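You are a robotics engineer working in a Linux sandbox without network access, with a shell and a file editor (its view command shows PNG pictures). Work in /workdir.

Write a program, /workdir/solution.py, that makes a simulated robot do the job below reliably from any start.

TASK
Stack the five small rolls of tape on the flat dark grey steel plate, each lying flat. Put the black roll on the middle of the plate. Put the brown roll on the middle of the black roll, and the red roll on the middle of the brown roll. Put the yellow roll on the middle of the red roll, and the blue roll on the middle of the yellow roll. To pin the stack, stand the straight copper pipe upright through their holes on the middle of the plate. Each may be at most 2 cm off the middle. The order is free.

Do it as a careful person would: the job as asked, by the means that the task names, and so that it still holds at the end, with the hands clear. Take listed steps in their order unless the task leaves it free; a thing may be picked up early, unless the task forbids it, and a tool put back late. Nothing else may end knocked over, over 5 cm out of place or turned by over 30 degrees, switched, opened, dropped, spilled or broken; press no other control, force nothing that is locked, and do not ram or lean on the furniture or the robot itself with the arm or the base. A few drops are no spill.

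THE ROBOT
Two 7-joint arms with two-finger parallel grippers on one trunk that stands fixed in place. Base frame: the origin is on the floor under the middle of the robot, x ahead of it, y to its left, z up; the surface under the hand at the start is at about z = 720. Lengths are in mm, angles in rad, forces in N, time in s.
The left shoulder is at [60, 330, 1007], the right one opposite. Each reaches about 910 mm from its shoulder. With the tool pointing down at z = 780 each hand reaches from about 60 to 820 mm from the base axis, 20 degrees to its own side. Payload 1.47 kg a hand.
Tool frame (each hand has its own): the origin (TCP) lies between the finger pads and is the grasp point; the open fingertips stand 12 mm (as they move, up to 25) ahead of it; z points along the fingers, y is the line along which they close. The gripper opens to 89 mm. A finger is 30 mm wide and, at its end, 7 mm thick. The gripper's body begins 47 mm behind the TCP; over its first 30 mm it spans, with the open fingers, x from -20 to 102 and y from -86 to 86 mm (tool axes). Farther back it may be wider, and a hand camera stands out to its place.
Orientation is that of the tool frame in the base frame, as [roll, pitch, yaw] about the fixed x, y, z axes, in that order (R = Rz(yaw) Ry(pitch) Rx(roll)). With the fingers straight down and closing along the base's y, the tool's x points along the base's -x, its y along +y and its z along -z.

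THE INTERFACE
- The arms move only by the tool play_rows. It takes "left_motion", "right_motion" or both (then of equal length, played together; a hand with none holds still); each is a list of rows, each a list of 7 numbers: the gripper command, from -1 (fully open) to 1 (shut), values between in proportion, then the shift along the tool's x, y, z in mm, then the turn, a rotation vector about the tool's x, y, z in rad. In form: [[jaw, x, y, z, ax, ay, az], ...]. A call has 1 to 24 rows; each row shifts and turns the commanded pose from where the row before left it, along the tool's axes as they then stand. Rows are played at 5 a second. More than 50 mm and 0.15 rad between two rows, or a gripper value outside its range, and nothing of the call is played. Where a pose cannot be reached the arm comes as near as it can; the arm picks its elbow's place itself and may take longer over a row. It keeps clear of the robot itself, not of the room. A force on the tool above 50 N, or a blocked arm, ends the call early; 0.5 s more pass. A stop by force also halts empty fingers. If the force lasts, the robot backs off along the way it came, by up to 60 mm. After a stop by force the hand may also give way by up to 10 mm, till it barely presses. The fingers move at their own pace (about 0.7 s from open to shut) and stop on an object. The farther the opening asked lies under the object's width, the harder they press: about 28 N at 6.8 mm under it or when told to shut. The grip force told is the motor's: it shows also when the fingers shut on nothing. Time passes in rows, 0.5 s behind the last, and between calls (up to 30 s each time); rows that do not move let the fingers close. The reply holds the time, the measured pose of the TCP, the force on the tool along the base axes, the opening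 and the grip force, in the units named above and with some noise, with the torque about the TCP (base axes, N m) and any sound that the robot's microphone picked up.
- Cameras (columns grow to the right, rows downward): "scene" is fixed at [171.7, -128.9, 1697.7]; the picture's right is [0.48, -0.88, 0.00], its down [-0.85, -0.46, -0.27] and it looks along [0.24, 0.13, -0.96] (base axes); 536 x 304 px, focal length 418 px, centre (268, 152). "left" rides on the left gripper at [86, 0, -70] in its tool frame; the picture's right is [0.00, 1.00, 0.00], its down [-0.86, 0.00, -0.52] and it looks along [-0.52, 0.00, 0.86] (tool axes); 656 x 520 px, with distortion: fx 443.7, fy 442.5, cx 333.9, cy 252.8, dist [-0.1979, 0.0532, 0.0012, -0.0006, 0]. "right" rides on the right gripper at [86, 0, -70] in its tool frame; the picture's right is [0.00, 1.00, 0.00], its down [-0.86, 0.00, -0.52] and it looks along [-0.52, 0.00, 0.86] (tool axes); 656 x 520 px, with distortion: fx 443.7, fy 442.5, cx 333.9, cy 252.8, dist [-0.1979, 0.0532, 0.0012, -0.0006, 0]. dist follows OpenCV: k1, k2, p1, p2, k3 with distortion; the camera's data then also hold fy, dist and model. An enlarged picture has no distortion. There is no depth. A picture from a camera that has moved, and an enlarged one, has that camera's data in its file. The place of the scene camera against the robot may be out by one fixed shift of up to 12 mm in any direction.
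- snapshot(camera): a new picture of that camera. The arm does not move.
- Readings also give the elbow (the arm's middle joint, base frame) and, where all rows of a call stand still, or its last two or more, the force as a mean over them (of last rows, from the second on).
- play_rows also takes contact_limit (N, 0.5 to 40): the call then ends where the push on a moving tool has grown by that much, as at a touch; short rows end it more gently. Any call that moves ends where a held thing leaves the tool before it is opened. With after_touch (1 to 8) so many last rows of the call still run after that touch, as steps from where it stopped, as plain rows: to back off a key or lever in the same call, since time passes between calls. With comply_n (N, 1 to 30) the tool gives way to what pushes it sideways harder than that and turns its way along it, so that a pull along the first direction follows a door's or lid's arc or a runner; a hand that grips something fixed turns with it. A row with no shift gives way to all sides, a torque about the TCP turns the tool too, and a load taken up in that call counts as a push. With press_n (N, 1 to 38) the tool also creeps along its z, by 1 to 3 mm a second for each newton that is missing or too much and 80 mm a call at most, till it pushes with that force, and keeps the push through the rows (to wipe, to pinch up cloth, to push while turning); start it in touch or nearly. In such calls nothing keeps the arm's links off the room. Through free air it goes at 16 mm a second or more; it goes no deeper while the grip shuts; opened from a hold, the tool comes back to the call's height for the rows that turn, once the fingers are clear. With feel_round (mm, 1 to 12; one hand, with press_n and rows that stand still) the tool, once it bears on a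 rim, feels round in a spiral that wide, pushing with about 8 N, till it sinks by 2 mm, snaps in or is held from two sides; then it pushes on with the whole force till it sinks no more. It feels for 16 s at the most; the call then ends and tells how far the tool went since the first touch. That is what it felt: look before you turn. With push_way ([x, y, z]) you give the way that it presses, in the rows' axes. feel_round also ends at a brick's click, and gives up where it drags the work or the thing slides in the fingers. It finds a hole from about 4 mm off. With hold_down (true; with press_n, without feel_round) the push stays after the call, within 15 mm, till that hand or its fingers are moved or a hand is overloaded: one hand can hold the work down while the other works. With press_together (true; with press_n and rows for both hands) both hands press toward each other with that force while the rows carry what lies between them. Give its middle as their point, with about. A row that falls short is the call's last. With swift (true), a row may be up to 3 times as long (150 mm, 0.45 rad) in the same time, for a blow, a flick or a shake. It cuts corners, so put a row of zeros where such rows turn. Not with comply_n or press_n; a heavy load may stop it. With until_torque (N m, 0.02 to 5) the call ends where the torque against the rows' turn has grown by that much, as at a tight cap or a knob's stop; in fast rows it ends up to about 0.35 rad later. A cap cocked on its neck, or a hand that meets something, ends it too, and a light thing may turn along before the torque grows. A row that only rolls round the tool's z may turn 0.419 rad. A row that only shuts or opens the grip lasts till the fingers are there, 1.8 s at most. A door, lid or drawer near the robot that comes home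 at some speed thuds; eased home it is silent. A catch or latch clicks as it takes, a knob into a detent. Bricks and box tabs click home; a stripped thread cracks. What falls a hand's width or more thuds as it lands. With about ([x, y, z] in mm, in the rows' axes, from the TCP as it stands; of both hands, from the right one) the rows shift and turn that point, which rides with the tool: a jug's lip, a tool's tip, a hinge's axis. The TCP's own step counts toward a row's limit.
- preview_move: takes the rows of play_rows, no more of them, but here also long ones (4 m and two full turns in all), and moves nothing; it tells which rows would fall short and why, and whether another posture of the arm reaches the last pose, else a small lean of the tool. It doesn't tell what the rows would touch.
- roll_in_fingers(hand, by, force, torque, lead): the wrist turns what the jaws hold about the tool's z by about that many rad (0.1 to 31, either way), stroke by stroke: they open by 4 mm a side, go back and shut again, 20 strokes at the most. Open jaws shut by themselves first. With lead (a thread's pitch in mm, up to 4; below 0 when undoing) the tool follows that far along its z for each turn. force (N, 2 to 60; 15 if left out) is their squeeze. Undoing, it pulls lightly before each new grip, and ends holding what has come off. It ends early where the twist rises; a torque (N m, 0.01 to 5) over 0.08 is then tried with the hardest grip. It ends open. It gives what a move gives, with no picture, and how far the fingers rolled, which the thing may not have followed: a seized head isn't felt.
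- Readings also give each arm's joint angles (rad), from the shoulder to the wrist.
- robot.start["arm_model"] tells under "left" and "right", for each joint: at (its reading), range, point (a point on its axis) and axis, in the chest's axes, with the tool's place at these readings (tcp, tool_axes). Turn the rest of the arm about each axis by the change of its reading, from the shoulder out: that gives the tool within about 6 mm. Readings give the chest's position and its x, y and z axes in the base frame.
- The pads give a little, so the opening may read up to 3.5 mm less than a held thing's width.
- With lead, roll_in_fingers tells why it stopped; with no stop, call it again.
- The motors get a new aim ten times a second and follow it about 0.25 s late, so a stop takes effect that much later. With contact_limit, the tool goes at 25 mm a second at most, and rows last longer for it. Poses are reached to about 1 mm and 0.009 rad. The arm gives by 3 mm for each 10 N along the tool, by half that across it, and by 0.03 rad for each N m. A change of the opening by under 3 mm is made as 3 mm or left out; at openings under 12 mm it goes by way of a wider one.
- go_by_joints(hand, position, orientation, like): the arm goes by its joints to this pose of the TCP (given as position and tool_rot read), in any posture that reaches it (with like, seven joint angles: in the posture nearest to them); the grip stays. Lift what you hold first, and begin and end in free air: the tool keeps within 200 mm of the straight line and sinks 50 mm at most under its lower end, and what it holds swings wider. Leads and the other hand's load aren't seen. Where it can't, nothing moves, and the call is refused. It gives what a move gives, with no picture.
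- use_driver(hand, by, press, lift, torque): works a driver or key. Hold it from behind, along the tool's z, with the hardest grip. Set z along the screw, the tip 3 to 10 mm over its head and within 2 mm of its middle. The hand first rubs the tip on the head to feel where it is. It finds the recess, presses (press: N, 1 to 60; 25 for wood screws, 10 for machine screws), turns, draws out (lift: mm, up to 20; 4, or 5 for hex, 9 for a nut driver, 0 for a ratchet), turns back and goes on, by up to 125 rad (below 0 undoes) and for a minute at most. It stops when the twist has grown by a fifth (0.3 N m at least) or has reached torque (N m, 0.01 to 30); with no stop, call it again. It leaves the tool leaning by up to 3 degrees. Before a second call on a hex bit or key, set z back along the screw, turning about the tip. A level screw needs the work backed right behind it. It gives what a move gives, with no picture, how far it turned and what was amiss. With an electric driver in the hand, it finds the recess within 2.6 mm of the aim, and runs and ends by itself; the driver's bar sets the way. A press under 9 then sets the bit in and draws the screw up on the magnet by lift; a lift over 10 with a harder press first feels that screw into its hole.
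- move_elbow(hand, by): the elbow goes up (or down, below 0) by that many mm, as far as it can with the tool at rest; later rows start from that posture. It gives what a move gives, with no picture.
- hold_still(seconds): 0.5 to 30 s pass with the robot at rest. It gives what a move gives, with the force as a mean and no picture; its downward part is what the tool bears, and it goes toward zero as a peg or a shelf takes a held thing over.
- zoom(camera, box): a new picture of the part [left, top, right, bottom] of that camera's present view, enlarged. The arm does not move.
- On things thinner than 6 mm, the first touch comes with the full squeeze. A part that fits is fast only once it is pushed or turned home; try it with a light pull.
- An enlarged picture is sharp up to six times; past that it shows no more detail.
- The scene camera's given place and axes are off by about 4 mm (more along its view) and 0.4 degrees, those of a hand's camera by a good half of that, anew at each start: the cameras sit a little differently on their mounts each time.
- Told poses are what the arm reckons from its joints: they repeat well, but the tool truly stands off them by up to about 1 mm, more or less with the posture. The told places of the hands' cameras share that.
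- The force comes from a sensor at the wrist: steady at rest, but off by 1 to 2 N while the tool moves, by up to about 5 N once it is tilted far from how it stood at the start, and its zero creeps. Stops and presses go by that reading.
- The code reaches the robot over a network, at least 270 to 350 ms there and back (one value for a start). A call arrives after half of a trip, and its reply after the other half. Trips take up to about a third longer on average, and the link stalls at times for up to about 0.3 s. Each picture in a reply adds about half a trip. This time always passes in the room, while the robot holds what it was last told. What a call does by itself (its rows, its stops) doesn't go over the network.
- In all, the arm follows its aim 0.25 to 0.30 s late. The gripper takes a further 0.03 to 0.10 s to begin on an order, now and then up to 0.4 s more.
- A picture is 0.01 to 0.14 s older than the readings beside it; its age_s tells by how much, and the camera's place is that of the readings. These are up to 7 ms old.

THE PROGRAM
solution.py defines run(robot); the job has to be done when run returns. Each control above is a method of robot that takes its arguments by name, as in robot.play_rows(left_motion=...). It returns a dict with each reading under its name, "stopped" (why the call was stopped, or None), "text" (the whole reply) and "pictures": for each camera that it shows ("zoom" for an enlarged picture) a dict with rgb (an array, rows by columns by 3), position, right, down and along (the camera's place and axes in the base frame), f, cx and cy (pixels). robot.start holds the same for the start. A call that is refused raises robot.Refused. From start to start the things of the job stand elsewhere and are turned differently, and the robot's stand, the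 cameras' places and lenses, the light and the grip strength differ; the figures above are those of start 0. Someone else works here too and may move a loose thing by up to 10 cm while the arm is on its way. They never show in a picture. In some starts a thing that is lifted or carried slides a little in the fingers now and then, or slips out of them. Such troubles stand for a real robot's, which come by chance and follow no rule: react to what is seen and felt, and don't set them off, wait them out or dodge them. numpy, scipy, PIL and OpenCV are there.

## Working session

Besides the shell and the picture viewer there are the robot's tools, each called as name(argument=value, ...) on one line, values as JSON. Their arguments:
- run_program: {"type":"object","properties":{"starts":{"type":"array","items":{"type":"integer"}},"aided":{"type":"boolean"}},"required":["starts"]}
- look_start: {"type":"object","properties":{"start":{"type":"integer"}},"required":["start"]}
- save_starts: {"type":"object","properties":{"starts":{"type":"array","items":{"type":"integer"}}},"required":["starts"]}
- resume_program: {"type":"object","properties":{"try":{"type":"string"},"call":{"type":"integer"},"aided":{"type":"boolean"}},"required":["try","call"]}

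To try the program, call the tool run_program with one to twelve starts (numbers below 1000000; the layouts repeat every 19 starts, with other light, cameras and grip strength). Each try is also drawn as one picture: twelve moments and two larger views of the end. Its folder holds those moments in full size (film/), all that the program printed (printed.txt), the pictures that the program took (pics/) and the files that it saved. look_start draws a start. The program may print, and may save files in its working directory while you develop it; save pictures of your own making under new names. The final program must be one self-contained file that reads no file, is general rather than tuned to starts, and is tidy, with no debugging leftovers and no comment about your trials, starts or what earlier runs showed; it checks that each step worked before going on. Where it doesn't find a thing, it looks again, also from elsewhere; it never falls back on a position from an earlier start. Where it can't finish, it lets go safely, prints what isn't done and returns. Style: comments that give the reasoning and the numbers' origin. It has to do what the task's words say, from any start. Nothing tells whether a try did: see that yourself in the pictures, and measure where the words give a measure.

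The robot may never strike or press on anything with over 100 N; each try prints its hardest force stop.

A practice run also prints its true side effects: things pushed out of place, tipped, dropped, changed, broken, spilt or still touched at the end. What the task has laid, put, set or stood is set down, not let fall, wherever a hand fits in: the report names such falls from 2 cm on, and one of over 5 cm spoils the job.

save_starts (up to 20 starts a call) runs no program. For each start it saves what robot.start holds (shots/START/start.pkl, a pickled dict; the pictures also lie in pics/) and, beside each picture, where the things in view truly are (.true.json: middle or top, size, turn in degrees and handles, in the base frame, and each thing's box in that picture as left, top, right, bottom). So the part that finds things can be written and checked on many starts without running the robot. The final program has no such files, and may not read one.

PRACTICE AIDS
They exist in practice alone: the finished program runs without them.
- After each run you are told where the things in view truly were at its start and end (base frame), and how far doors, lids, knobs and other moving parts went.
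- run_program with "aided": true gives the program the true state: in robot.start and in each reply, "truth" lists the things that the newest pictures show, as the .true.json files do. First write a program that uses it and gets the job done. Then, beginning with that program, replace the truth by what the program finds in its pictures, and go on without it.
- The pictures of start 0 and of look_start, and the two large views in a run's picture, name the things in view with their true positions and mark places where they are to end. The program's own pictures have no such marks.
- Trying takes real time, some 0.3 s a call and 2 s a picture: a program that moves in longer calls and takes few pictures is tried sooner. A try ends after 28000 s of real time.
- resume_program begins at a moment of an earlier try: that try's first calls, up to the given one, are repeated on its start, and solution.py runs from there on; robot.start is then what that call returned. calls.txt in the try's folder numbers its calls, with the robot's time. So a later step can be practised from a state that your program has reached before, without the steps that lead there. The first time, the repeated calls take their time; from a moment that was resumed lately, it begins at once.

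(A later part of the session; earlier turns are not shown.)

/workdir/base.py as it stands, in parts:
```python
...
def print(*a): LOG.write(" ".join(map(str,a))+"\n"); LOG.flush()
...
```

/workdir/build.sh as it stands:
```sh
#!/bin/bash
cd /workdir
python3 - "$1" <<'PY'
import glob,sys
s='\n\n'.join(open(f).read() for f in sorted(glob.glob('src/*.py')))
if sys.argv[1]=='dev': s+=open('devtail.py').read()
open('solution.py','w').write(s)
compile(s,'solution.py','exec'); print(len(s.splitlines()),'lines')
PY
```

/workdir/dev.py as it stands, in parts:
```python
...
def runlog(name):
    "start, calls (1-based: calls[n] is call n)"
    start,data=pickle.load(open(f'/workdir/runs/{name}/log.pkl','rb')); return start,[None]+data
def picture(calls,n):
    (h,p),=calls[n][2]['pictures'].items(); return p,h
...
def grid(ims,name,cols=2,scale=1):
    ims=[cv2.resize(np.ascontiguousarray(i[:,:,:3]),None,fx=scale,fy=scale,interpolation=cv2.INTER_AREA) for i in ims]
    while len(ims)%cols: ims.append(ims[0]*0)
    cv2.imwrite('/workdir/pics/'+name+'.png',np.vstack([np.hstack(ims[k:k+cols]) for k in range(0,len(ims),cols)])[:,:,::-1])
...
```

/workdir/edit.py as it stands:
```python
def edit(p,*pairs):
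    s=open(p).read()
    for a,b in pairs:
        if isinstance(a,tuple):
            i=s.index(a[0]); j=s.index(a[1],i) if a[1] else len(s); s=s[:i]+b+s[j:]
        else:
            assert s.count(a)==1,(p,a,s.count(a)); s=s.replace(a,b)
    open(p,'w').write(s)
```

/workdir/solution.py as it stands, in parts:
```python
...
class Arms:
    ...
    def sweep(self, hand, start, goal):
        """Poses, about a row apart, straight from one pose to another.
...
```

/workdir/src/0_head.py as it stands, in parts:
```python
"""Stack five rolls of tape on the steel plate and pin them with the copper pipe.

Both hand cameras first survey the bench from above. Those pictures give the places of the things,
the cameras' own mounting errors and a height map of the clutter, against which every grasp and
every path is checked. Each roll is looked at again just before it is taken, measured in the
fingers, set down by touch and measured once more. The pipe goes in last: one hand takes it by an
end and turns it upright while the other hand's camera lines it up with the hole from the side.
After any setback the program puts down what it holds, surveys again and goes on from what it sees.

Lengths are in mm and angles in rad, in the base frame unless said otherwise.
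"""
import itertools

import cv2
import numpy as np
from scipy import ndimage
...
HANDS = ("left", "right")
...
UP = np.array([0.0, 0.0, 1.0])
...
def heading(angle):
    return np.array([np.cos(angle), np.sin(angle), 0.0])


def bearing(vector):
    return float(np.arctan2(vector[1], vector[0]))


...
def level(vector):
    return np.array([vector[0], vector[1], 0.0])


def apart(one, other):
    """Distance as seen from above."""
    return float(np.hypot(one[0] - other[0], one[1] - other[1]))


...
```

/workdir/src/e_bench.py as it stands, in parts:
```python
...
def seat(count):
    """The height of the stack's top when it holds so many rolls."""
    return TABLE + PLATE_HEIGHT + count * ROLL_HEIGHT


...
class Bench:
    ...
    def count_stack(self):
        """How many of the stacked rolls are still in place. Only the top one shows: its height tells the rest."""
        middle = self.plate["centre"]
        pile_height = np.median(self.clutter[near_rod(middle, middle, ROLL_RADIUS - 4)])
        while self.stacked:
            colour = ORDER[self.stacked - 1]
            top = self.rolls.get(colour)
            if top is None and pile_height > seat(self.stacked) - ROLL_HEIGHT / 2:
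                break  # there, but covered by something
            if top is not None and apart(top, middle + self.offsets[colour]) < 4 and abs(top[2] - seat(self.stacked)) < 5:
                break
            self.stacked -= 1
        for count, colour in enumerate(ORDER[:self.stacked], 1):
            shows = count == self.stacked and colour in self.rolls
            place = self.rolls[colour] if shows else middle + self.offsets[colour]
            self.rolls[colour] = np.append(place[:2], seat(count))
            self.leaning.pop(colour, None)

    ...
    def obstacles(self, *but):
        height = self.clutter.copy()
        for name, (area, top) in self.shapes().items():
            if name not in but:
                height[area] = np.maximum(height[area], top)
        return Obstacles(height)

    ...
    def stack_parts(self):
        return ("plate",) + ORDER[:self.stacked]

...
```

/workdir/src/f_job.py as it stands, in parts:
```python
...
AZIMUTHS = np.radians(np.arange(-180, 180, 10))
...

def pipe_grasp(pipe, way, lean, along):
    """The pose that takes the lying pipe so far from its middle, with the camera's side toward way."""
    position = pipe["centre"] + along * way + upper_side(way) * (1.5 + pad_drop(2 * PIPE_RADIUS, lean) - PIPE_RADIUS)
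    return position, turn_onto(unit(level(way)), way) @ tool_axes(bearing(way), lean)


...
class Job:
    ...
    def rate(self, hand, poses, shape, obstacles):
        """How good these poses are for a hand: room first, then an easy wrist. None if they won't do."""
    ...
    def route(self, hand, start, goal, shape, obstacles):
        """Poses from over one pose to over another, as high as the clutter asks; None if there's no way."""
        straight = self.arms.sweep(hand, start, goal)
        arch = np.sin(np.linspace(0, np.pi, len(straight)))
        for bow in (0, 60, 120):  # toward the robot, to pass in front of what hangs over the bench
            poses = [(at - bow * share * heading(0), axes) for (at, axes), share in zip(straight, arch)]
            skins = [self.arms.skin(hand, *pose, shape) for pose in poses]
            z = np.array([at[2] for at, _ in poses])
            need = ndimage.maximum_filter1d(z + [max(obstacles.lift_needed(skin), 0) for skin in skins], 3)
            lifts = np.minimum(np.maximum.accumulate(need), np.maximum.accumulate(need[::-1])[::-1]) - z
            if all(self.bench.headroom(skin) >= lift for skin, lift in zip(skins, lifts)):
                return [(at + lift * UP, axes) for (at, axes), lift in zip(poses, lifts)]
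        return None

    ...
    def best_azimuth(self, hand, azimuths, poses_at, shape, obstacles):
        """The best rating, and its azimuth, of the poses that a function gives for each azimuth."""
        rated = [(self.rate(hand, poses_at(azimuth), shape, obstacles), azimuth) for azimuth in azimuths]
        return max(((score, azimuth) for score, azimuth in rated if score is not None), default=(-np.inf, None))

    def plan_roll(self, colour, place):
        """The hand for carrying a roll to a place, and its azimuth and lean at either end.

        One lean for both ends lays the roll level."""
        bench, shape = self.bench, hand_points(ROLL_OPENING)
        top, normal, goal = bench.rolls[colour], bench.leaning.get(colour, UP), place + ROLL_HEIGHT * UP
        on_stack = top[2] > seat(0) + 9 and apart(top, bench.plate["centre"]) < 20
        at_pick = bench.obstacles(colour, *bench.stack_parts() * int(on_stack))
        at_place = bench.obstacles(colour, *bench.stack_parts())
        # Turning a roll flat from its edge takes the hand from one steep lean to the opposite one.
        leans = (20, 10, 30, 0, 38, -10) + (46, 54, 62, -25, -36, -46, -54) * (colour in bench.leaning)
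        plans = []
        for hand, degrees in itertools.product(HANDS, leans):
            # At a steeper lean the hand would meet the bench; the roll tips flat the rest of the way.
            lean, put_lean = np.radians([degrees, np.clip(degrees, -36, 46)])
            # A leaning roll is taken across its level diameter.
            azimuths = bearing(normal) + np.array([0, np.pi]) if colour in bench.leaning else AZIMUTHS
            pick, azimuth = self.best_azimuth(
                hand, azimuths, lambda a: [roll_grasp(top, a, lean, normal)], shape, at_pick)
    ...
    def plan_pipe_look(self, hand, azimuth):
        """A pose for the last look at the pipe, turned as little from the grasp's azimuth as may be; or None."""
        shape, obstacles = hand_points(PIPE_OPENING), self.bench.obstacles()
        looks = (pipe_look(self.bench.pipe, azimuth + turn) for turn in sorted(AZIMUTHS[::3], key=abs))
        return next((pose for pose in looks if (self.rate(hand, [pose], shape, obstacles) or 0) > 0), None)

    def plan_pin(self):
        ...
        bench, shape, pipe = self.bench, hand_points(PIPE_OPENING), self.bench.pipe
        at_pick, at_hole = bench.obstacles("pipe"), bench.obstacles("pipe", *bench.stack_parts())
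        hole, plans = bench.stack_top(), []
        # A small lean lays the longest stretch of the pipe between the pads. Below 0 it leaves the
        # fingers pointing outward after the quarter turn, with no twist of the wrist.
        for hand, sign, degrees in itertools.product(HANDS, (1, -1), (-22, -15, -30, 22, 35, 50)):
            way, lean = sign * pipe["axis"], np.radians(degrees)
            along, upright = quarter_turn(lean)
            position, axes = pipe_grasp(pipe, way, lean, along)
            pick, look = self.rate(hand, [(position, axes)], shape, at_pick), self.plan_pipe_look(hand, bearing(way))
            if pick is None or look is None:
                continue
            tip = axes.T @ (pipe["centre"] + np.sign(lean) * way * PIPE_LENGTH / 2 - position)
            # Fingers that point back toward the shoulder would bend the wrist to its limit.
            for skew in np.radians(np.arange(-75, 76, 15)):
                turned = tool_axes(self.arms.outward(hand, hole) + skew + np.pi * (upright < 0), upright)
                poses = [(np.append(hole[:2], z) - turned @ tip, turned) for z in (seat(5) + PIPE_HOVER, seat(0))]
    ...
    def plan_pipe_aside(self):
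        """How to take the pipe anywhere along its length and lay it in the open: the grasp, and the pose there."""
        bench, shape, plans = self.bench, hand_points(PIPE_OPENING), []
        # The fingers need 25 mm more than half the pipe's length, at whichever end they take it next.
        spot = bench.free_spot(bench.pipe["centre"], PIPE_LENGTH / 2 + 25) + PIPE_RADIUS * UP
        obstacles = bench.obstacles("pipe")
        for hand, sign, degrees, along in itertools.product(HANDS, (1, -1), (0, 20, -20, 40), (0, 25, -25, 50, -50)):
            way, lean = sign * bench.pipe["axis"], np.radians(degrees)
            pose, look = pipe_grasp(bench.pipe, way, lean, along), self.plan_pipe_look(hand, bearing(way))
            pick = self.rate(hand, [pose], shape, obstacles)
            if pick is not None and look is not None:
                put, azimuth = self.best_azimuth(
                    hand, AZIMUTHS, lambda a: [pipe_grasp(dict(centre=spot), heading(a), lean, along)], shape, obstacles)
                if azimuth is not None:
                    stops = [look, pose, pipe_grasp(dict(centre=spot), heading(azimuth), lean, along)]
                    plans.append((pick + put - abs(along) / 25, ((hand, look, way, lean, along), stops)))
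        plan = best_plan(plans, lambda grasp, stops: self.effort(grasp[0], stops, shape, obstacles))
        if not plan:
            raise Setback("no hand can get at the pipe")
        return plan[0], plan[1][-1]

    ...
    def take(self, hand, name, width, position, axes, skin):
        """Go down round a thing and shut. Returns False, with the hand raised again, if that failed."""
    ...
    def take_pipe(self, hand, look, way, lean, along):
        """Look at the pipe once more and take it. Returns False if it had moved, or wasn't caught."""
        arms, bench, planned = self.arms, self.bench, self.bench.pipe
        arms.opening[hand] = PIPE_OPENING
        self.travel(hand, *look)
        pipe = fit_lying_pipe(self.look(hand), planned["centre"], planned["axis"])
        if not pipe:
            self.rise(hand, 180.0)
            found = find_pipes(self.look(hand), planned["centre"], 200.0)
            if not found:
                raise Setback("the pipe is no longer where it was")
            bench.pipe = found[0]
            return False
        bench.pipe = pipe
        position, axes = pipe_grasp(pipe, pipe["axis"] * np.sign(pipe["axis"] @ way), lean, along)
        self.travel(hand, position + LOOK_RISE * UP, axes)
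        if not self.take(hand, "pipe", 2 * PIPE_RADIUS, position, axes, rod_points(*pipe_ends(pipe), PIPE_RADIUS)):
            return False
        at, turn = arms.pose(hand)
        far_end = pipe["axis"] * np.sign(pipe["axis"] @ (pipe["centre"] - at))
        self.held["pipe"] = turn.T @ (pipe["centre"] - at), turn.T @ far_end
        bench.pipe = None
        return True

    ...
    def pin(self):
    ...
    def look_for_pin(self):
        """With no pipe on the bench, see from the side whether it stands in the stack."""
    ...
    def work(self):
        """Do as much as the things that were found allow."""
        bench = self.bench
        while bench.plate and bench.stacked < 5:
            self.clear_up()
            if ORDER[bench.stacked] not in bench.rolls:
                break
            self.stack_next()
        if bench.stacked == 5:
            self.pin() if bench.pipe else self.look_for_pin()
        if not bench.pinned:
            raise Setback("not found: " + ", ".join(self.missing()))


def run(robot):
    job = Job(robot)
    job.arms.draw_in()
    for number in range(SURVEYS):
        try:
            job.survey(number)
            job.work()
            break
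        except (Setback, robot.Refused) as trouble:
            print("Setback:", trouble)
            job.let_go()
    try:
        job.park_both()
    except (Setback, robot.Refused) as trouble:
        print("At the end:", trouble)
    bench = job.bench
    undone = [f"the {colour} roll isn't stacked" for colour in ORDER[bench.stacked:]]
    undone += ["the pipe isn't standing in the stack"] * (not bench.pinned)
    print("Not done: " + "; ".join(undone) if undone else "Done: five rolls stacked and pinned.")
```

```bash
cd /workdir; sed -n '/MESS DONE/,$p' runs/011_start1/dbg.txt | grep -vE 'travel|straighten|   pic' | cut -c1-250 | head -110
```

```text
MESS DONE call 109
  245 let_go () -> None
  284 survey (1) -> None {red:[587.0, -194.0, 738.2], yellow:[536.8, 95.0, 738.2], black:[575.4, -29.9, 744.4], brown:[546.5, 139.6, 748.3], blue:[490.8, -144.0, 748.1]} {centre:[657.2, -5.9, 732.0], turn:1.71, score:3.90} {centre:[452.3, 39.2, 731.0
  326 plan_roll (brown, [636.0, 140.0, 720.0]) -> (left, (1.37, 0.66), (0.17, 0.66))
  335 lower (left, 45.78, 5.00) -> -0.12
  337 take (left, brown roll, 58.00, [547.3, 143.7, 757.2], az79/lean13, arr) -> True
   STOP call 154 stopped in row 11 (left hand): the force on the tool changed by as much as 
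  344 lower (left, 35.00, 3.00) -> 9.80
  347 lay_down ([636.0, 140.0, 748.0], az10/lean38) -> None
  347 set_aside (brown) -> None
 ! plan_roll (blue, [492.0, -252.0, 720.0]) -> no hand can get at the blue roll
 ! set_aside (blue) -> no hand can get at the blue roll
  352 let_go () -> None
  392 survey (2) -> None {brown:[635.8, 140.4, 738.2], red:[587.1, -193.7, 738.2], yellow:[536.9, 95.2, 738.2], black:[575.5, -29.6, 744.7], blue:[487.0, -164.7, 752.9]} {centre:[657.4, -5.5, 732.0], turn:1.71, score:3.91} {centre:[452.6, 38.6, 731.0
  433 plan_roll (blue, [488.0, -256.0, 720.0]) -> (right, (-1.77, 0.66), (-0.35, 0.66))
  443 lower (right, 45.35, 5.00) -> -0.55
  445 take (right, blue roll, 58.00, [485.1, -174.3, 753.9], az-101/lean-46, arr) -> True
   STOP call 202 stopped in row 10 (right hand): the force on the tool changed by as much as
  453 lower (right, 35.00, 3.00) -> 13.40
  457 lay_down ([488.0, -256.0, 748.0], az-20/lean38) -> None
  457 set_aside (blue) -> None
  462 plan_roll (black, [524.0, -124.0, 720.0]) -> (right, (0.11, 0.35), (1.40, 0.35))
  472 lower (right, 45.64, 5.00) -> 0.64
  474 take (right, black roll, 58.00, [573.4, -29.8, 753.4], az6/lean34, arr) -> True
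   STOP call 212 stopped in row 11 (right hand): the force on the tool changed by as much as
  481 lower (right, 35.00, 3.00) -> 10.00
  485 lay_down ([524.0, -124.0, 747.1], az80/lean20) -> None
  485 set_aside (black) -> None
  494 plan_roll (black, [657.4, -5.5, 732.0]) -> (left, (-0.70, 0.35), (-0.52, 0.35))
  499 sight_roll (., black) -> {centre:[524.3, -123.2, 738.2], axis:[0.0, 0.0, 1.0], radius:17.56, excess:-0.34, support:1.00, colour:black} TRUE [525.0, -124.0, 729.0] 0
  503 lower (left, 45.35, 5.00) -> -0.65
  505 take (left, black roll, 58.00, [524.3, -123.2, 747.1], az-40/lean20, arr) -> True
  508 measure_held_roll (.) -> 1.70 mid [-3.8, -0.7, 9.2] tilt 0.98 world [609.3, 23.9, 825.4] (TRUE, [610.0, 23.0, 826.0], 0) w 58.00
  516 measure_held_roll (.) -> 0.37 mid [-3.9, -0.4, 9.1] tilt 0.31 world [657.3, -6.2, 746.0] (TRUE, [659.0, -7.0, 747.0], 0) w 58.00
   STOP call 228 stopped in row 10 (left hand): the force on the tool changed by as much as 
  520 lower (left, 10.00, 1.00) -> 4.20
  523 sight_roll (., black) -> {centre:[657.6, -6.3, 750.2], axis:[0.0, 0.0, 1.0], radius:17.76, excess:-0.14, support:1.00, colour:black} TRUE [659.0, -7.0, 741.0] 0
  523 set_roll_down (left, black, [657.4, -5.5, 732.0], az-30/lean20) -> [0.21, -0.85, 0.0]
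  529 plan_roll (brown, [657.6, -6.3, 750.2]) -> (left, (-0.35, 0.35), (-0.52, 0.35))
  534 sight_roll (., brown) -> {centre:[635.4, 140.0, 738.2], axis:[0.0, 0.0, 1.0], radius:17.78, excess:-0.12, support:1.00, colour:brown} TRUE [636.0, 140.0, 729.0] 0
  538 lower (left, 45.35, 5.00) -> -0.15
  540 take (left, brown roll, 58.00, [635.4, 140.0, 747.1], az-20/lean20, arr) -> True
  543 sight_roll (., black) -> {centre:[657.7, -6.3, 750.2], axis:[0.0, 0.0, 1.0], radius:17.86, excess:-0.04, support:1.00, colour:black} TRUE [659.0, -7.0, 741.0] 0
  543 measure_held_roll (.) -> 1.12 mid [-3.3, -0.6, 8.5] tilt 0.72 world [610.5, 20.9, 803.5] (TRUE, [612.0, 20.0, 804.0], 0) w 57.10
  549 measure_held_roll (.) -> 0.90 mid [-2.6, -0.9, 8.0] tilt 0.20 world [658.4, -6.4, 764.8] (TRUE, [660.0, -7.0, 765.0], 0) w 57.10
  554 measure_held_roll (.) -> 0.42 mid [-2.9, -0.6, 8.0] tilt 0.28 world [657.4, -6.1, 764.3] (TRUE, [659.0, -7.0, 764.0], 0) w 57.10
   STOP call 248 stopped in row 9 (left hand): the force on the tool changed by as much as w
  558 lower (left, 10.00, 1.00) -> 5.20
  561 sight_roll (., brown) -> {centre:[658.4, -6.6, 768.4], axis:[0.0, 0.0, 1.0], radius:17.79, excess:-0.12, support:1.00, colour:brown} TRUE [659.0, -7.0, 759.0] 0
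  561 set_roll_down (left, brown, [657.7, -6.3, 750.2], az-30/lean20) -> [0.7, -0.31, 0.0]
  566 plan_roll (red, [658.1, -6.5, 768.4]) -> (right, (0.17, 0.35), (0.52, 0.35))
  570 sight_roll (., red) -> {centre:[587.2, -193.9, 738.2], axis:[0.0, 0.0, 1.0], radius:17.80, excess:-0.03, support:1.00, colour:red} TRUE [588.0, -194.0, 729.0] 0
  575 lower (right, 44.55, 5.00) -> 0.95
  577 take (right, red roll, 58.00, [587.2, -193.9, 747.1], az10/lean20, arr) -> True
   STOP call 258 stopped in row 4 (right hand): the held thing left the tool; the commanded 
  583 let_go () -> None
  625 survey (3) -> None {brown:[658.4, -6.8, 768.4], red:[588.0, -193.0, 738.2], yellow:[536.8, 95.1, 738.2], blue:[489.9, -256.5, 738.2], black:[656.8, -6.1, 750.2]} {centre:[656.6, -5.3, 732.0], turn:1.71, score:3.88} {centre:[452.0, 39.2, 731.0],
  667 plan_roll (red, [658.1, -6.6, 768.4]) -> (right, (0.17, 0.35), (0.52, 0.35))
  671 sight_roll (., red) -> {centre:[587.8, -193.3, 738.2], axis:[0.0, 0.0, 1.0], radius:17.79, excess:-0.04, support:1.00, colour:red} TRUE [589.0, -193.0, 729.0] 0
  675 lower (right, 44.35, 5.00) -> 0.65
  677 take (right, red roll, 58.00, [587.8, -193.3, 747.1], az10/lean20, arr) -> True
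   STOP call 306 stopped in row 5 (right hand): the held thing left the tool; the commanded 
  682 let_go () -> None
  725 survey (4) -> None {brown:[658.4, -6.9, 768.4], red:[586.5, -203.8, 738.2], yellow:[536.7, 94.9, 738.2], blue:[490.0, -256.7, 738.2], black:[657.3, -6.5, 750.2]} {centre:[657.1, -5.7, 732.0], turn:1.71, score:3.91} {centre:[452.3, 39.5, 731.0],
  770 plan_roll (red, [658.0, -6.7, 768.4]) -> (right, (0.17, 0.35), (0.52, 0.35))
  775 sight_roll (., red) -> {centre:[586.3, -203.7, 738.2], axis:[0.0, 0.0, 1.0], radius:17.79, excess:-0.04, support:1.00, colour:red} TRUE [588.0, -204.0, 729.0] 0
  780 lower (right, 46.05, 5.00) -> -0.75
  782 take (right, red roll, 58.00, [586.3, -203.7, 747.1], az10/lean20, arr) -> True
   STOP call 355 stopped in row 8 (right hand): the held thing left the tool; the commanded 
  788 let_go () -> None
  832 survey (5) -> None {brown:[658.5, -6.7, 768.4], red:[599.3, -118.9, 738.2], yellow:[537.0, 95.2, 738.2], blue:[490.0, -256.4, 738.2], black:[657.4, -6.7, 750.2]} {centre:[657.2, -5.9, 732.0], turn:1.71, score:3.90} {centre:[452.5, 38.5, 731.0],
  873 plan_roll (red, [658.2, -6.5, 768.4]) -> (right, (0.87, 0.35), (0.52, 0.35))
  878 sight_roll (., red) -> {centre:[599.2, -119.2, 738.2], axis:[0.0, 0.0, 1.0], radius:17.88, excess:0.05, support:0.99, colour:red} TRUE [600.0, -119.0, 729.0] 0
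  882 lower (right, 45.35, 5.00) -> -0.05
  884 take (right, red roll, 58.00, [599.2, -119.2, 747.1], az50/lean20, arr) -> True
   STOP call 403 stopped in row 7 (right hand): the held thing left the tool; the commanded 
  890 let_go () -> None
  934 survey (6) -> None {brown:[658.4, -6.9, 768.4], red:[540.5, -60.7, 738.2], yellow:[536.9, 95.0, 738.2], blue:[489.9, -256.5, 738.2], black:[657.0, -6.4, 750.2]} {centre:[656.8, -5.6, 732.0], turn:1.71, score:3.89} {centre:[452.1, 39.1, 731.0], 
  976 plan_roll (red, [658.1, -6.7, 768.4]) -> (left, (-0.70, 0.35), (-0.52, 0.35))
  982 sight_roll (., red) -> {centre:[540.4, -60.3, 738.2], axis:[0.0, 0.0, 1.0], radius:17.82, excess:-0.08, support:1.00, colour:red} TRUE [541.0, -61.0, 729.0] 180
  987 lower (left, 45.75, 5.00) -> -0.35
  988 take (left, red roll, 58.00, [540.4, -60.3, 747.1], az-40/lean20, arr) -> True
  992 sight_roll (., brown) -> {centre:[658.5, -6.7, 768.4], axis:[0.0, 0.0, 1.0], radius:17.88, excess:-0.03, support:1.00, colour:brown} TRUE [659.0, -7.0, 759.0] 0
  992 measure_held_roll (.) -> 1.12 mid [-3.2, -0.7, 8.7] tilt 0.48 world [611.4, 22.6, 822.4] (TRUE, [613.0, 22.0, 823.0], 180) w 58.00
  999 measure_held_roll (.) -> 0.35 mid [-3.0, -0.9, 8.5] tilt 0.12 world [657.9, -5.8, 782.9] (TRUE, [659.0, -7.0, 783.0], 180) w 58.00
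   STOP call 460 stopped in row 10 (left hand): the force on the tool changed by as much as 
 1002 lower (left, 10.00, 1.00) -> 4.40
 1006 sight_roll (., red) -> {centre:[658.7, -6.8, 786.6], axis:[0.0, 0.0, 1.0], radius:17.81, excess:-0.10, support:0.99, colour:red} TRUE [660.0, -7.0, 778.0] 180
 1006 set_roll_down (left, red, [658.2, -6.6, 768.4], az-30/lean20) -> [0.52, -0.22, 0.0]
 1011 plan_roll (yellow, [658.2, -6.6, 786.6]) -> (right, (1.40, 0.35), (0.52, 0.35))
 1017 sight_roll (., yellow) -> {centre:[536.6, 94.2, 738.2], axis:[0.0, 0.0, 1.0], radius:17.84, excess:0.01, support:0.99, colour:yellow} TRUE [538.0, 94.0, 729.0] 0
 1020 lower (right, 45.65, 5.00) -> 0.35
 1022 take (right, yellow roll, 58.00, [536.6, 94.2, 747.1], az80/lean20, arr) -> True
 1026 sight_roll (., red) -> {centre:[658.8, -7.3, 786.6], axis:[0.0, 0.0, 1.0], radius:17.81, excess:-0.02, support:1.00, colour:red} TRUE [660.0, -7.0, 778.0] 180
 1026 measure_held_roll (.) -> 1.52 mid [-5.2, -0.6, 8.9] tilt 2.71 world [608.9, -35.4, 840.4] (TRUE, [610.0, -35.0, 841.0], 0) w 57.50
 1031 measure_held_roll (.) -> 0.54 mid [-4.7, -0.4, 8.7] tilt 0.89 world [658.3, -7.0, 800.8] (TRUE, [660.0, -7.0, 802.0], 3) w 57.50
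   STOP call 474 stopped in row 9 (right hand): the force on the tool changed by as much as 
 1034 lower (right, 10.00, 1.00) -> 5.10
 1037 sight_roll (., yellow) -> {centre:[658.5, -7.0, 804.8], axis:[0.0, 0.0, 1.0], radius:17.81, excess:-0.03, support:1.00, colour:yellow} TRUE [660.0, -7.0, 796.0] 0
 1037 set_roll_down (right, yellow, [658.4, -7.1, 786.6], az30/lean20) -> [0.11, 0.09, 0.0]
 1044 plan_roll (blue, [658.4, -7.1, 804.8]) -> (right, (0.17, 0.35), (0.52, 0.35))
 1049 sight_roll (., blue) -> {centre:[489.9, -256.7, 738.2], axis:[0.0, 0.0, 1.0], radius:17.85, excess:0.02, support:1.00, colour:blue} TRUE [491.0, -257.0, 729.0] 180
 1052 lower (right, 45.25, 5.00) -> 0.15
 1054 take (right, blue roll, 58.00, [489.9, -256.7, 747.1], az10/lean20, arr) -> True
 1058 sight_roll (., yellow) -> {centre:[658.8, -7.1, 804.8], axis:[0.0, 0.0, 1.0], radius:17.79, excess:-0.05, support:0.97, colour:yellow} TRUE [660.0, -7.0, 796.0] 0
 1058 measure_held_roll (.) -> 1.02 mid [-3.3, -0.2, 8.1] tilt 0.65 world [610.3, -34.6, 860.0] (TRUE, [611.0, -35.0, 860.0], 180) w 57.50
 1065 measure_held_roll (.) -> 0.62 mid [-3.1, -0.8, 8.2] tilt 0.63 world [658.1, -7.0, 819.1] (TRUE, [659.0, -7.0, 819.0], 180) w 57.50
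   STOP call 491 stopped in row 9 (right hand): the force on the tool changed by as much as 
 1068 lower (right, 10.00, 1.00) -> 5.40
 1072 sight_roll (., blue) -> {centre:[658.6, -6.4, 823.0], axis:[0.0, 0.0, 1.0], radius:17.86, excess:0.03, support:1.00, colour:blue} TRUE [659.0, -6.0, 814.0] 180
```

```bash
cd /workdir; cat > t_slip.py <<'EOF'
exec(open('dev.py').read())
start,calls=runlog('011_start1')
for n in (257,258,305,306,354,355,402,403):
    name,k,r=calls[n]; rows=k.get('right_motion')
    print(n,name,len(rows),r['t'],r['right_position'],'w',r['right_gripper_width'],'gf',r['right_grip_force'],'F',r['right_contact_force'],'T',r['right_wrist_torque'])
    if r['stopped']: print('    ',r['stopped'][:300]); print('    ',np.round(rows[:9],2).tolist()); print('    ',[l for l in r['text'].split('\n') if 'heard' in l or 'sound' in l])
print('other grips')
for n,c in enumerate(calls):
    if c and c[0]=='play_rows':
        for h in HANDS:
            rows=c[1].get(h+'_motion')
            if rows and len(rows)<=2 and rows[0][0]==1 and calls[n-1][2].get(h+'_gripper_width',0)>c[2][h+'_gripper_width']+8:
                r=c[2]; r2=calls[n+1][2]; print(n,h,r['t'],r[h+'_gripper_width'],r[h+'_grip_force'],r[h+'_contact_force'],'next',r2.get(h+'_gripper_width'),r2.get(h+'_grip_force'))
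EOF
python3 t_slip.py; grep -c 'held thing left' runs/0*/dbg.txt | grep -v ':0'
```

```text
257 play_rows 1 577.1 [587.3, -194.5, 748.1] w 57.1 gf 28.3 F [-0.6, -0.6, 0.3] T [0.07, -0.08, 0.01]
258 play_rows 11 578.9 [593.1, -152.3, 790.2] w 0.0 gf 21.2 F [-0.7, -0.4, 0.2] T [0.06, -0.1, 0.01]
     stopped in row 4 (right hand): the held thing left the tool; the commanded pose is now the measured one
     [[1.0, 12.95, -0.06, -35.36, 0.0, -0.0, 0.0], [1.0, 0.0, 0.0, 0.0, 0.0, 0.0, 0.0], [1.0, 7.78, -25.72, 2.89, 0.02, -0.0, -0.06], [1.0, 12.21, -25.21, -4.89, 0.02, -0.0, -0.06], [1.0, 15.87, -24.59, -10.67, 0.02, -0.0, -0.06], [1.0, 17.2, -23.89, -10.19, 0.02, -0.0, -0.06], [1.0, 18.49, -23.11, -9.73, 0.02, -0.0, -0.06], [1.0, 14.43, -22.24, 5.26, 0.02, -0.0, -0.06], [1.0, 0.0, 0.0, 0.0, 0.0, 0.0, 0.0]]
     []
305 play_rows 1 676.9 [587.5, -194.0, 747.8] w 57.1 gf 27.8 F [-0.7, -0.2, 0.3] T [0.03, -0.1, -0.01]
306 play_rows 11 678.8 [596.1, -132.7, 799.1] w 0.0 gf 22.2 F [-0.4, -0.8, 0.1] T [0.09, -0.07, 0.02]
     stopped in row 5 (right hand): the held thing left the tool; the commanded pose is now the measured one
     [[1.0, 12.7, 0.0, -34.88, -0.0, 0.0, 0.0], [1.0, 0.0, 0.0, 0.0, 0.0, 0.0, 0.0], [1.0, 7.78, -25.42, 2.83, 0.02, -0.0, -0.05], [1.0, 12.33, -24.9, -5.36, 0.02, 0.0, -0.05], [1.0, 15.79, -24.29, -10.7, 0.02, 0.0, -0.05], [1.0, 17.1, -23.6, -10.23, 0.02, 0.0, -0.05], [1.0, 18.37, -22.83, -9.76, 0.02, -0.0, -0.05], [1.0, 14.31, -21.98, 5.21, 0.02, 0.0, -0.05], [1.0, 0.0, 0.0, 0.0, 0.0, 0.0, 0.0]]
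     []
354 play_rows 1 781.6 [585.6, -204.4, 746.6] w 57.1 gf 27.3 F [-0.4, -0.5, -0.3] T [0.06, -0.08, 0.01]
355 play_rows 11 784.0 [606.2, -62.6, 840.3] w 0.0 gf 22.3 F [-0.4, -0.7, -0.3] T [0.09, -0.08, 0.0]
     stopped in row 8 (right hand): the held thing left the tool; the commanded pose is now the measured one
     [[1.0, 12.75, 0.02, -35.47, 0.0, -0.0, -0.0], [1.0, 0.0, 0.0, 0.0, 0.0, 0.0, 0.0], [1.0, 8.44, -26.96, 3.02, 0.02, 0.0, -0.06], [1.0, 13.14, -26.38, -5.42, 0.02, 0.0, -0.06], [1.0, 16.69, -25.72, -10.72, 0.02, 0.0, -0.06], [1.0, 18.09, -24.97, -10.2, 0.02, 0.0, -0.06], [1.0, 19.45, -24.13, -9.7, 0.02, 0.0, -0.06], [1.0, 15.39, -23.22, 5.59, 0.02, 0.0, -0.06], [1.0, 0.0, 0.0, 0.0, 0.0, 0.0, 0.0]]
     []
402 play_rows 1 884.0 [599.2, -118.5, 747.2] w 56.7 gf 27.6 F [0.0, -0.1, 2.2] T [0.02, -0.05, 0.0]
403 play_rows 9 886.4 [610.1, -33.9, 840.8] w 0.0 gf 22.6 F [-0.4, -0.5, -0.2] T [0.08, -0.08, 0.01]
     stopped in row 7 (right hand): the held thing left the tool; the commanded pose is now the measured one
     [[1.0, 12.83, 0.0, -35.26, 0.0, -0.0, 0.0], [1.0, 0.0, 0.0, 0.0, 0.0, 0.0, 0.0], [1.0, 20.17, -11.5, -2.62, -0.03, 0.0, 0.08], [1.0, 23.98, -13.03, -16.22, -0.03, -0.0, 0.08], [1.0, 22.85, -14.46, -16.63, -0.03, 0.0, 0.08], [1.0, 13.59, -15.78, 4.95, -0.03, 0.0, 0.08], [1.0, 0.0, 0.0, 0.0, 0.0, 0.0, 0.0], [1.0, 0.0, 0.0, 0.0, -0.0, -0.0, 0.0], [1.0, 0.0, 0.0, 0.0, 0.0, 0.0, 0.0]]
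     []
other grips
70 right 139.6 57.5 27.7 [-0.2, -0.2, 0.2] next 57.5 27.9
80 right 165.9 57.1 27.6 [-0.4, -0.1, -0.1] next 57.1 27.5
89 right 188.7 57.5 28.0 [-0.3, -0.3, 0.0] next 57.5 28.6
103 right 229.4 22.1 27.8 [-0.4, -0.3, 0.3] next 0.0 20.2
152 left 336.6 57.5 27.5 [0.0, 0.1, -0.1] next 57.5 27.9
200 right 445.0 58.0 27.7 [-0.5, -0.4, 0.6] next 58.0 28.4
210 right 474.0 57.1 27.6 [-0.5, -0.4, 0.5] next 57.1 27.5
220 left 505.1 58.0 27.8 [0.1, 0.5, -0.2] next 58.0 27.5
237 left 540.4 57.1 27.8 [-0.1, 0.6, -0.3] next 57.1 27.8
257 right 577.1 57.1 28.3 [-0.6, -0.6, 0.3] next 0.0 21.2
305 right 676.9 57.1 27.8 [-0.7, -0.2, 0.3] next 0.0 22.2
354 right 781.6 57.1 27.3 [-0.4, -0.5, -0.3] next 0.0 22.3
402 right 884.0 56.7 27.6 [0.0, -0.1, 2.2] next 0.0 22.6
452 left 988.5 58.0 27.8 [-0.3, 0.4, -0.2] next 58.0 28.1
468 right 1022.3 57.5 27.0 [-0.3, -0.4, 0.0] next 57.5 27.6
483 right 1054.2 57.5 27.6 [-0.5, -0.8, -0.1] next 57.5 28.0
502 right 1096.1 21.6 27.5 [-0.3, -0.8, 0.0] next 21.6 27.6
runs/005_start4/dbg.txt:1
runs/005_start9/dbg.txt:1
runs/006_start9/dbg.txt:1
runs/009_start4/dbg.txt:3
runs/009_start8/dbg.txt:1
runs/010_start11/dbg.txt:1
runs/011_start1/dbg.txt:5
runs/011_start11/dbg.txt:1
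```

```bash
cd /workdir; for s in 2 5 11; do echo "== $s"; sed -n '/MESS DONE/,$p' runs/011_start$s/dbg.txt | grep -E ' ! |survey|left the tool|NOTE|-> False|pipe_aside' | cut -c1-330; done; sed -n '/MESS DONE/,$p' runs/011_start2/dbg.txt | grep -B8 -m1 -e '-> False' | cut -c1-220
```

```text
== 2
  282 survey (1) -> None {red:[596.0, -173.8, 738.2], yellow:[435.6, 160.4, 738.2], blue:[558.3, -106.8, 738.2], black:[570.8, -46.8, 744.6], brown:[479.8, 158.6, 748.9]} {centre:[664.7, -39.5, 732.0], turn:3.07, score:3.91} {centre:[628.3, -33.0, 743.0], axis:[-0.36, 0.93, 0.0]} 0 {black:[-0.25, 0.03, 0.97], brown:[0.44, -0.02,
  326 plan_pipe_aside () -> ((left, ([615.9, -0.3, 853.1], az-69/lean15), [0.36, -0.93, -0.0], 0.35, -50), ([605.0, 125.1, 750.1], az-20/lean20))
  402 take (right, black roll, 58.00, [568.6, -46.6, 753.2], az174/lean5, arr) -> False
 ! set_aside (black) -> the black roll couldn't be taken
  448 survey (2) -> None {black:[571.3, -46.7, 745.1], brown:[531.0, 80.5, 738.2], red:[596.4, -173.6, 738.2], yellow:[436.1, 160.6, 738.2], blue:[558.8, -106.5, 738.2]} {centre:[664.5, -39.4, 732.0], turn:3.07, score:3.92} {centre:[657.3, 115.1, 731.0], axis:[-0.94, 0.35, 0.0]} 0 {black:[-0.26, 0.02, 0.97]} front 716.00 {left:[
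== 5
  347 survey (1) -> None {red:[517.4, -217.2, 738.2], yellow:[541.1, 151.3, 738.2], black:[573.2, 65.0, 744.8], brown:[503.6, 171.4, 748.8]} {centre:[644.8, 5.1, 732.0], turn:2.62, score:3.89} {centre:[636.7, -14.4, 743.0], axis:[0.19, 0.98, 0.0]} 0 {black:[-0.23, 0.13, 0.96], brown:[-0.41, 0.21, 0.88]} front 708.00 {left:[-0.02
  388 plan_pipe_aside () -> ((left, ([643.3, 19.9, 853.1], az-101/lean15), [-0.19, -0.98, -0.0], 0.35, 0), ([708.0, 136.0, 750.1], az-20/lean20))
  672 survey (2) -> None {yellow:[646.2, 4.7, 804.8], blue:[514.2, -122.4, 749.3], black:[644.2, 4.0, 750.2], brown:[644.6, 4.0, 768.4], red:[644.9, 3.7, 786.6]} {centre:[644.2, 4.6, 732.0], turn:2.62, score:3.88} {centre:[710.4, 138.3, 731.0], axis:[-0.94, 0.35, 0.0]} 4 {blue:[-0.99, 0.02, 0.11]} front 708.00 {left:[-0.09, 0.98
== 11
  282 survey (1) -> None {red:[509.8, -234.2, 738.2], yellow:[484.7, 137.3, 738.2], blue:[525.2, -138.7, 738.2], black:[593.1, -19.0, 747.4], brown:[506.8, 176.5, 748.3]} {centre:[668.2, -9.9, 732.0], turn:1.33, score:3.76} {centre:[604.6, 68.3, 738.0], axis:[-0.82, 0.57, -0.09]} 0 {black:[-0.36, 0.07, 0.93], brown:[0.21, 0.38, 
  327 plan_pipe_aside () -> ((left, ([576.0, 88.2, 848.1], az-35/lean15), [0.82, -0.57, 0.09], 0.00, -25), ([624.5, 164.6, 746.5], az-20/lean0))
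   STOP call 234 stopped in row 8 (left hand): the held thing left the tool; the commanded p
 ! travel (left, [622.1, 18.5, 858.7], az-30/lean20) -> the yellow roll isn't held as it should be
  577 survey (2) -> None {red:[669.4, -7.6, 786.6], yellow:[549.0, 86.5, 738.2], blue:[525.3, -138.4, 738.2], black:[668.5, -8.7, 750.2], brown:[669.2, -9.7, 768.4]} {centre:[667.5, -9.6, 732.0], turn:1.36, score:3.93} {centre:[650.0, 155.3, 731.0], axis:[-0.94, 0.35, 0.0]} 3 {} front 712.00 {left:[-1.3, -0.63, 2.37, 0.13, -0.17
  382 lay_down ([528.0, 80.0, 747.1], az-80/lean20) -> None
  382 set_aside (brown) -> None
  386 travel (left, [440.0, 330.1, 1060.0], az0/lean31) -> None j [-0.81, -0.94, 0.61, 2.56, 0.77, 0.99, -0.59] elbow 1214
  388 straighten (left) -> None j [0.0, -0.75, 0.0, 2.62, -0.0, 0.74, 0.01] [-101.9, 330.2, 1255.9]
  388 plan_roll (black, [472.0, -140.0, 720.0]) -> (right, (3.04, 0.35), (1.40, 0.35))
  397 travel (right, [568.6, -46.6, 798.2], az174/lean5) -> None j [0.65, 0.63, -0.19, 1.65, 0.21, 0.95, -2.68] elbow 1213
   STOP call 176 stopped in row 10 (right hand): the force on the tool changed by as much as
  400 lower (right, 45.06, 5.00) -> 3.36
  402 take (right, black roll, 58.00, [568.6, -46.6, 753.2], az174/lean5, arr) -> False
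```

```bash
cd /workdir; grep -E 'pic|sight_roll \(\., red|measure_held' runs/011_start1/dbg.txt | grep -B1 -E 'sight_roll \(\., red' | grep pic; cat > t_flip.py <<'EOF'
exec(open('dev.py').read())
start,calls=runlog('011_start1')
ims=[]
for n in map(int,sys.argv[1:]):
    p,h=picture(calls,n); ims.append(p['rgb'][60:400,130:530])
grid(ims,'flip',2,1.5)
EOF
```

```text
   pic 97 call 254 right
   pic 122 call 303 right
   pic 147 call 351 right
   pic 172 call 400 right
   pic 197 call 449 left
   pic 200 call 463 left
   pic 202 call 470 right
```

```bash
cd /workdir; python3 t_flip.py 254 400 449 463
```

```text
(no output)
```

View /workdir/pics/flip.png

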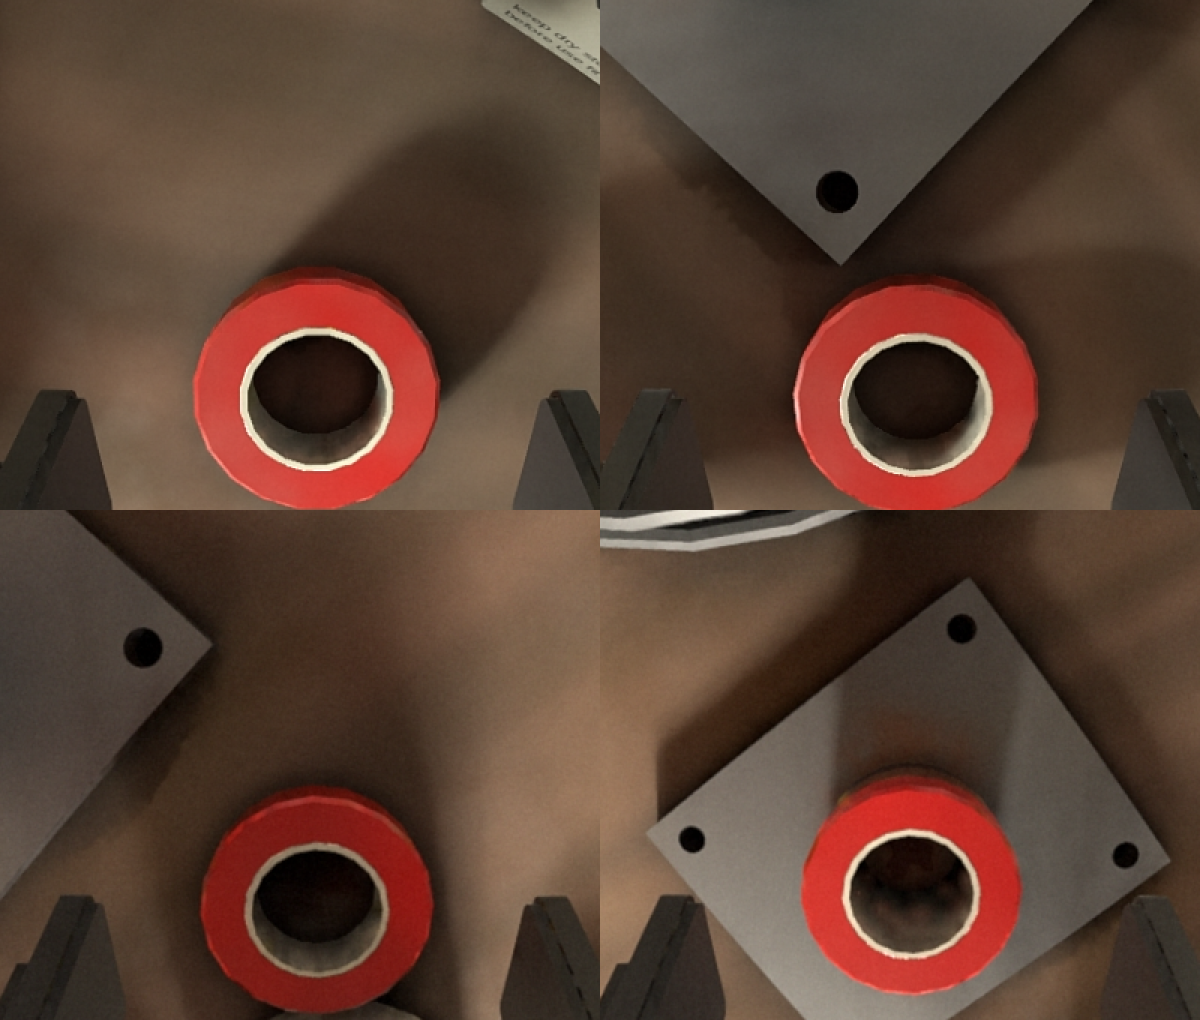

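```bash
cd /workdir; cat > t_slips.py <<'EOF'
import glob,pickle,os,sys,numpy as np
for d in sorted(glob.glob('runs/*/log.pkl')):
    if d[5:8]<sys.argv[1]: continue
    try: start,data=pickle.load(open(d,'rb'))
    except Exception: continue
    last={}; carries=0; out=[]
    for n,(name,k,r) in enumerate(data,1):
        if 'left_position' not in r: continue
        for h in ('left','right'):
            rows=k.get(h+'_motion'); w=r[h+'_gripper_width']
            if rows and len(rows)==1 and rows[0][0]==1 and w>15 and h not in last: last[h]=(r['t'],w); carries+=1
            elif h in last and w<10: out.append('%s call %d z%d %s'%('roll' if last[h][1]>40 else 'pipe',n,r[h+'_position'][2]-747,'seen' if r['stopped'] and 'left the tool' in r['stopped'] else 'between')); del last[h]
            elif h in last and rows and rows[0][0]<1: del last[h]
    if out: print(d[5:-8],carries,out)
EOF
python3 t_slips.py 004; ls runs | wc -l
```

```text
005_start9 8 ['roll call 67 z74 seen']
006_start9 6 ['pipe call 130 z106 seen']
009_start4 9 ['roll call 85 z75 seen', 'pipe call 199 z40 seen', 'pipe call 290 z137 seen']
009_start8 8 ['roll call 97 z80 seen']
010_start11 4 ['roll call 94 z33 seen']
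011_start1 17 ['pipe call 104 z57 seen', 'roll call 258 z43 seen', 'roll call 306 z52 seen', 'roll call 355 z93 seen', 'roll call 403 z93 seen']
011_start11 14 ['roll call 234 z111 seen']
40
```

```bash
cd /workdir; python3 - <<'EOF'
from edit import edit
edit('src/f_job.py',
("""        straight = self.arms.sweep(hand, start, goal)
        arch""","""        straight = self.arms.sweep(hand, start, goal)
        if self.held and "ring" in self.held:  # a roll is carried low, so that it hasn't far to fall
            straight = [(level(at) + min(start[0][2], goal[0][2]) * UP, axes) for at, axes in straight]
        arch"""),
("""                put, azimuth = self.best_azimuth(
                    hand, AZIMUTHS, lambda a: [pipe_grasp(dict(centre=spot), heading(a), lean, along)], shape, obstacles)
                if azimuth is not None:
                    stops = [look, pose, pipe_grasp(dict(centre=spot), heading(azimuth), lean, along)]
""","""                put, azimuth = self.best_azimuth(
                    hand, AZIMUTHS, lambda a: [pipe_grasp(spot, heading(a), lean, along)], shape, obstacles)
                if azimuth is not None:
                    stops = [look, pose, pipe_grasp(spot, heading(azimuth), lean, along)]
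"""),
("def pipe_grasp(pipe, way, lean, along):","def pipe_grasp(middle, way, lean, along):"),
("""    position = pipe["centre"] + along * way + upper""","""    position = middle + along * way + upper"""),
("position, axes = pipe_grasp(pipe, way, lean, along)","position, axes = pipe_grasp(pipe[\"centre\"], way, lean, along)"),
("""            pose, look = pipe_grasp(bench.pipe, way, lean, along), self.plan_pipe_look(hand, bearing(way))
            pick = self.rate(hand, [pose], shape, obstacles)
""","""            pose = pipe_grasp(bench.pipe["centre"], way, lean, along)
            pick, look = self.rate(hand, [pose], shape, obstacles), self.plan_pipe_look(hand, bearing(way))
"""),
("position, axes = pipe_grasp(pipe, pipe[\"axis\"]","position, axes = pipe_grasp(pipe[\"centre\"], pipe[\"axis\"]"),
("""        if bench.stacked == 5:
            self.pin() if bench.pipe else self.look_for_pin()
""","""        if bench.stacked == 5 and bench.pipe:
            self.pin()
        elif bench.stacked == 5:
            self.look_for_pin()
"""),
("""        at_pick = bench.obstacles(colour, *bench.stack_parts() * int(on_stack))
        at_place = bench.obstacles(colour, *bench.stack_parts())
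""","""        at_place = bench.obstacles(colour, *bench.stack_parts())
        at_pick = at_place if on_stack else bench.obstacles(colour)
"""),
)
edit('src/e_bench.py',
("""            if top is not None and apart(top, middle + self.offsets[colour]) < 4 and abs(top[2] - seat(self.stacked)) < 5:
                break
""","""            due = np.append((middle + self.offsets[colour])[:2], seat(self.stacked))
            if top is not None and apart(top, due) < 4 and abs(top[2] - due[2]) < 5:
                break
"""))
edit('src/0_head.py',(('"""Stack five','import itertools'),'''"""Stack five rolls of tape on the steel plate and pin them with the copper pipe.

Both hand cameras first look at what hangs over the bench and then survey it from above. Those
pictures give the places of the things, the cameras' own mounting errors and a height map of the
clutter. Every grasp and every path is checked against them, with the posture that the arm will take.
Each roll is looked at again just before it is taken, measured in the fingers, set down by touch and
measured once more. The pipe goes in last: one hand takes it by an end and turns it upright while the
other hand's camera lines it up with the hole from the side.

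After any setback the program puts down what it holds, surveys again and goes on from what it sees.
What has come to lean on something or to lie in the way is first laid flat on a free spot.

Lengths are in mm and angles in rad, in the base frame unless said otherwise.
"""
'''))
EOF
./build.sh final; awk 'length>120{print FILENAME": "FNR": "length}' solution.py
python3 - <<'EOF'
import ast,re
src=open('/workdir/solution.py').read(); tree=ast.parse(src)
names=[]
for n in ast.walk(tree):
    if isinstance(n,(ast.FunctionDef,ast.ClassDef)): names.append(n.name)
for n in tree.body:
    if isinstance(n,ast.Assign):
        names+=[t.id for x in n.targets for t in ast.walk(x) if isinstance(t,ast.Name)]
print('once:',[n for n in set(names) if len(re.findall(r'\b'+n+r'\b',src))<2])
for f in ast.walk(tree):
    if isinstance(f,ast.FunctionDef):
        st={x.id for x in ast.walk(f) if isinstance(x,ast.Name) and isinstance(x.ctx,ast.Store)}|{a.arg for a in f.args.args}
        ld={x.id for x in ast.walk(f) if isinstance(x,ast.Name) and isinstance(x.ctx,ast.Load)}
        if st-ld-{'_','self'}: print(f.name,st-ld-{'_','self'})
EOF
grep -n 'print(\|open(' solution.py
```

```text
1958 lines
once: []
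477:def footprint(view, z):
564:    colours, valid, places = top_view(view, z, footprint(view, z) if middle is None else middle, half, step)
692:    colours, valid, places = top_view(view, z, footprint(view, z) if middle is None else middle, half, step)
732:    colours, valid, places = top_view(view, z, footprint(view, z) if middle is None else middle, half, step)
1671:                print("While laying it back:", trouble)
1949:            print("Setback:", trouble)
1954:        print("At the end:", trouble)
1958:    print("Not done: " + "; ".join(undone) if undone else "Done: five rolls stacked and pinned.")
```

```bash
cd /workdir; python3 - <<'EOF'
from edit import edit
edit('src/f_job.py',
("""        except (Setback, robot.Refused) as trouble:
            print("Setback:", trouble)
""","""        except (Setback, robot.Refused, ValueError) as trouble:  # a fit that has no solution raises the last
            print("Setback:", trouble)
"""))
EOF
./build.sh final; timeout 300 python3 t_mess.py 010_5_1 | cut -c1-160 | tail -5; rm -rf src_012; cp -r src src_012
```

```text
1958 lines
   pipe aside (left, ([644.6, 21.0, 853.1], az-103/lean15), [-0.22, -0.98, -0.0], 0.35, 0) [708.0, 136.0, 750.1] az-20/lean20 7
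   aside brown [476.0, 84.0, 720.0] (left, [330.0, 0.0, -60.0, 0.0]) 1
   aside blue [640.0, -136.0, 720.0] (left, [64.0, 62.0, -40.0, 46.0]) 1
   aside black [548.0, -116.0, 720.0] (left, [330.0, 20.0, -50.0, 20.0]) 1
   pin ((left, ([675.2, 148.0, 841.1], az-20/lean15), [0.94, -0.34, 0.0], 0.38, -55.77), az91/lean-68, ([462.9, 2.3, 995.7], az1/lean77))
```

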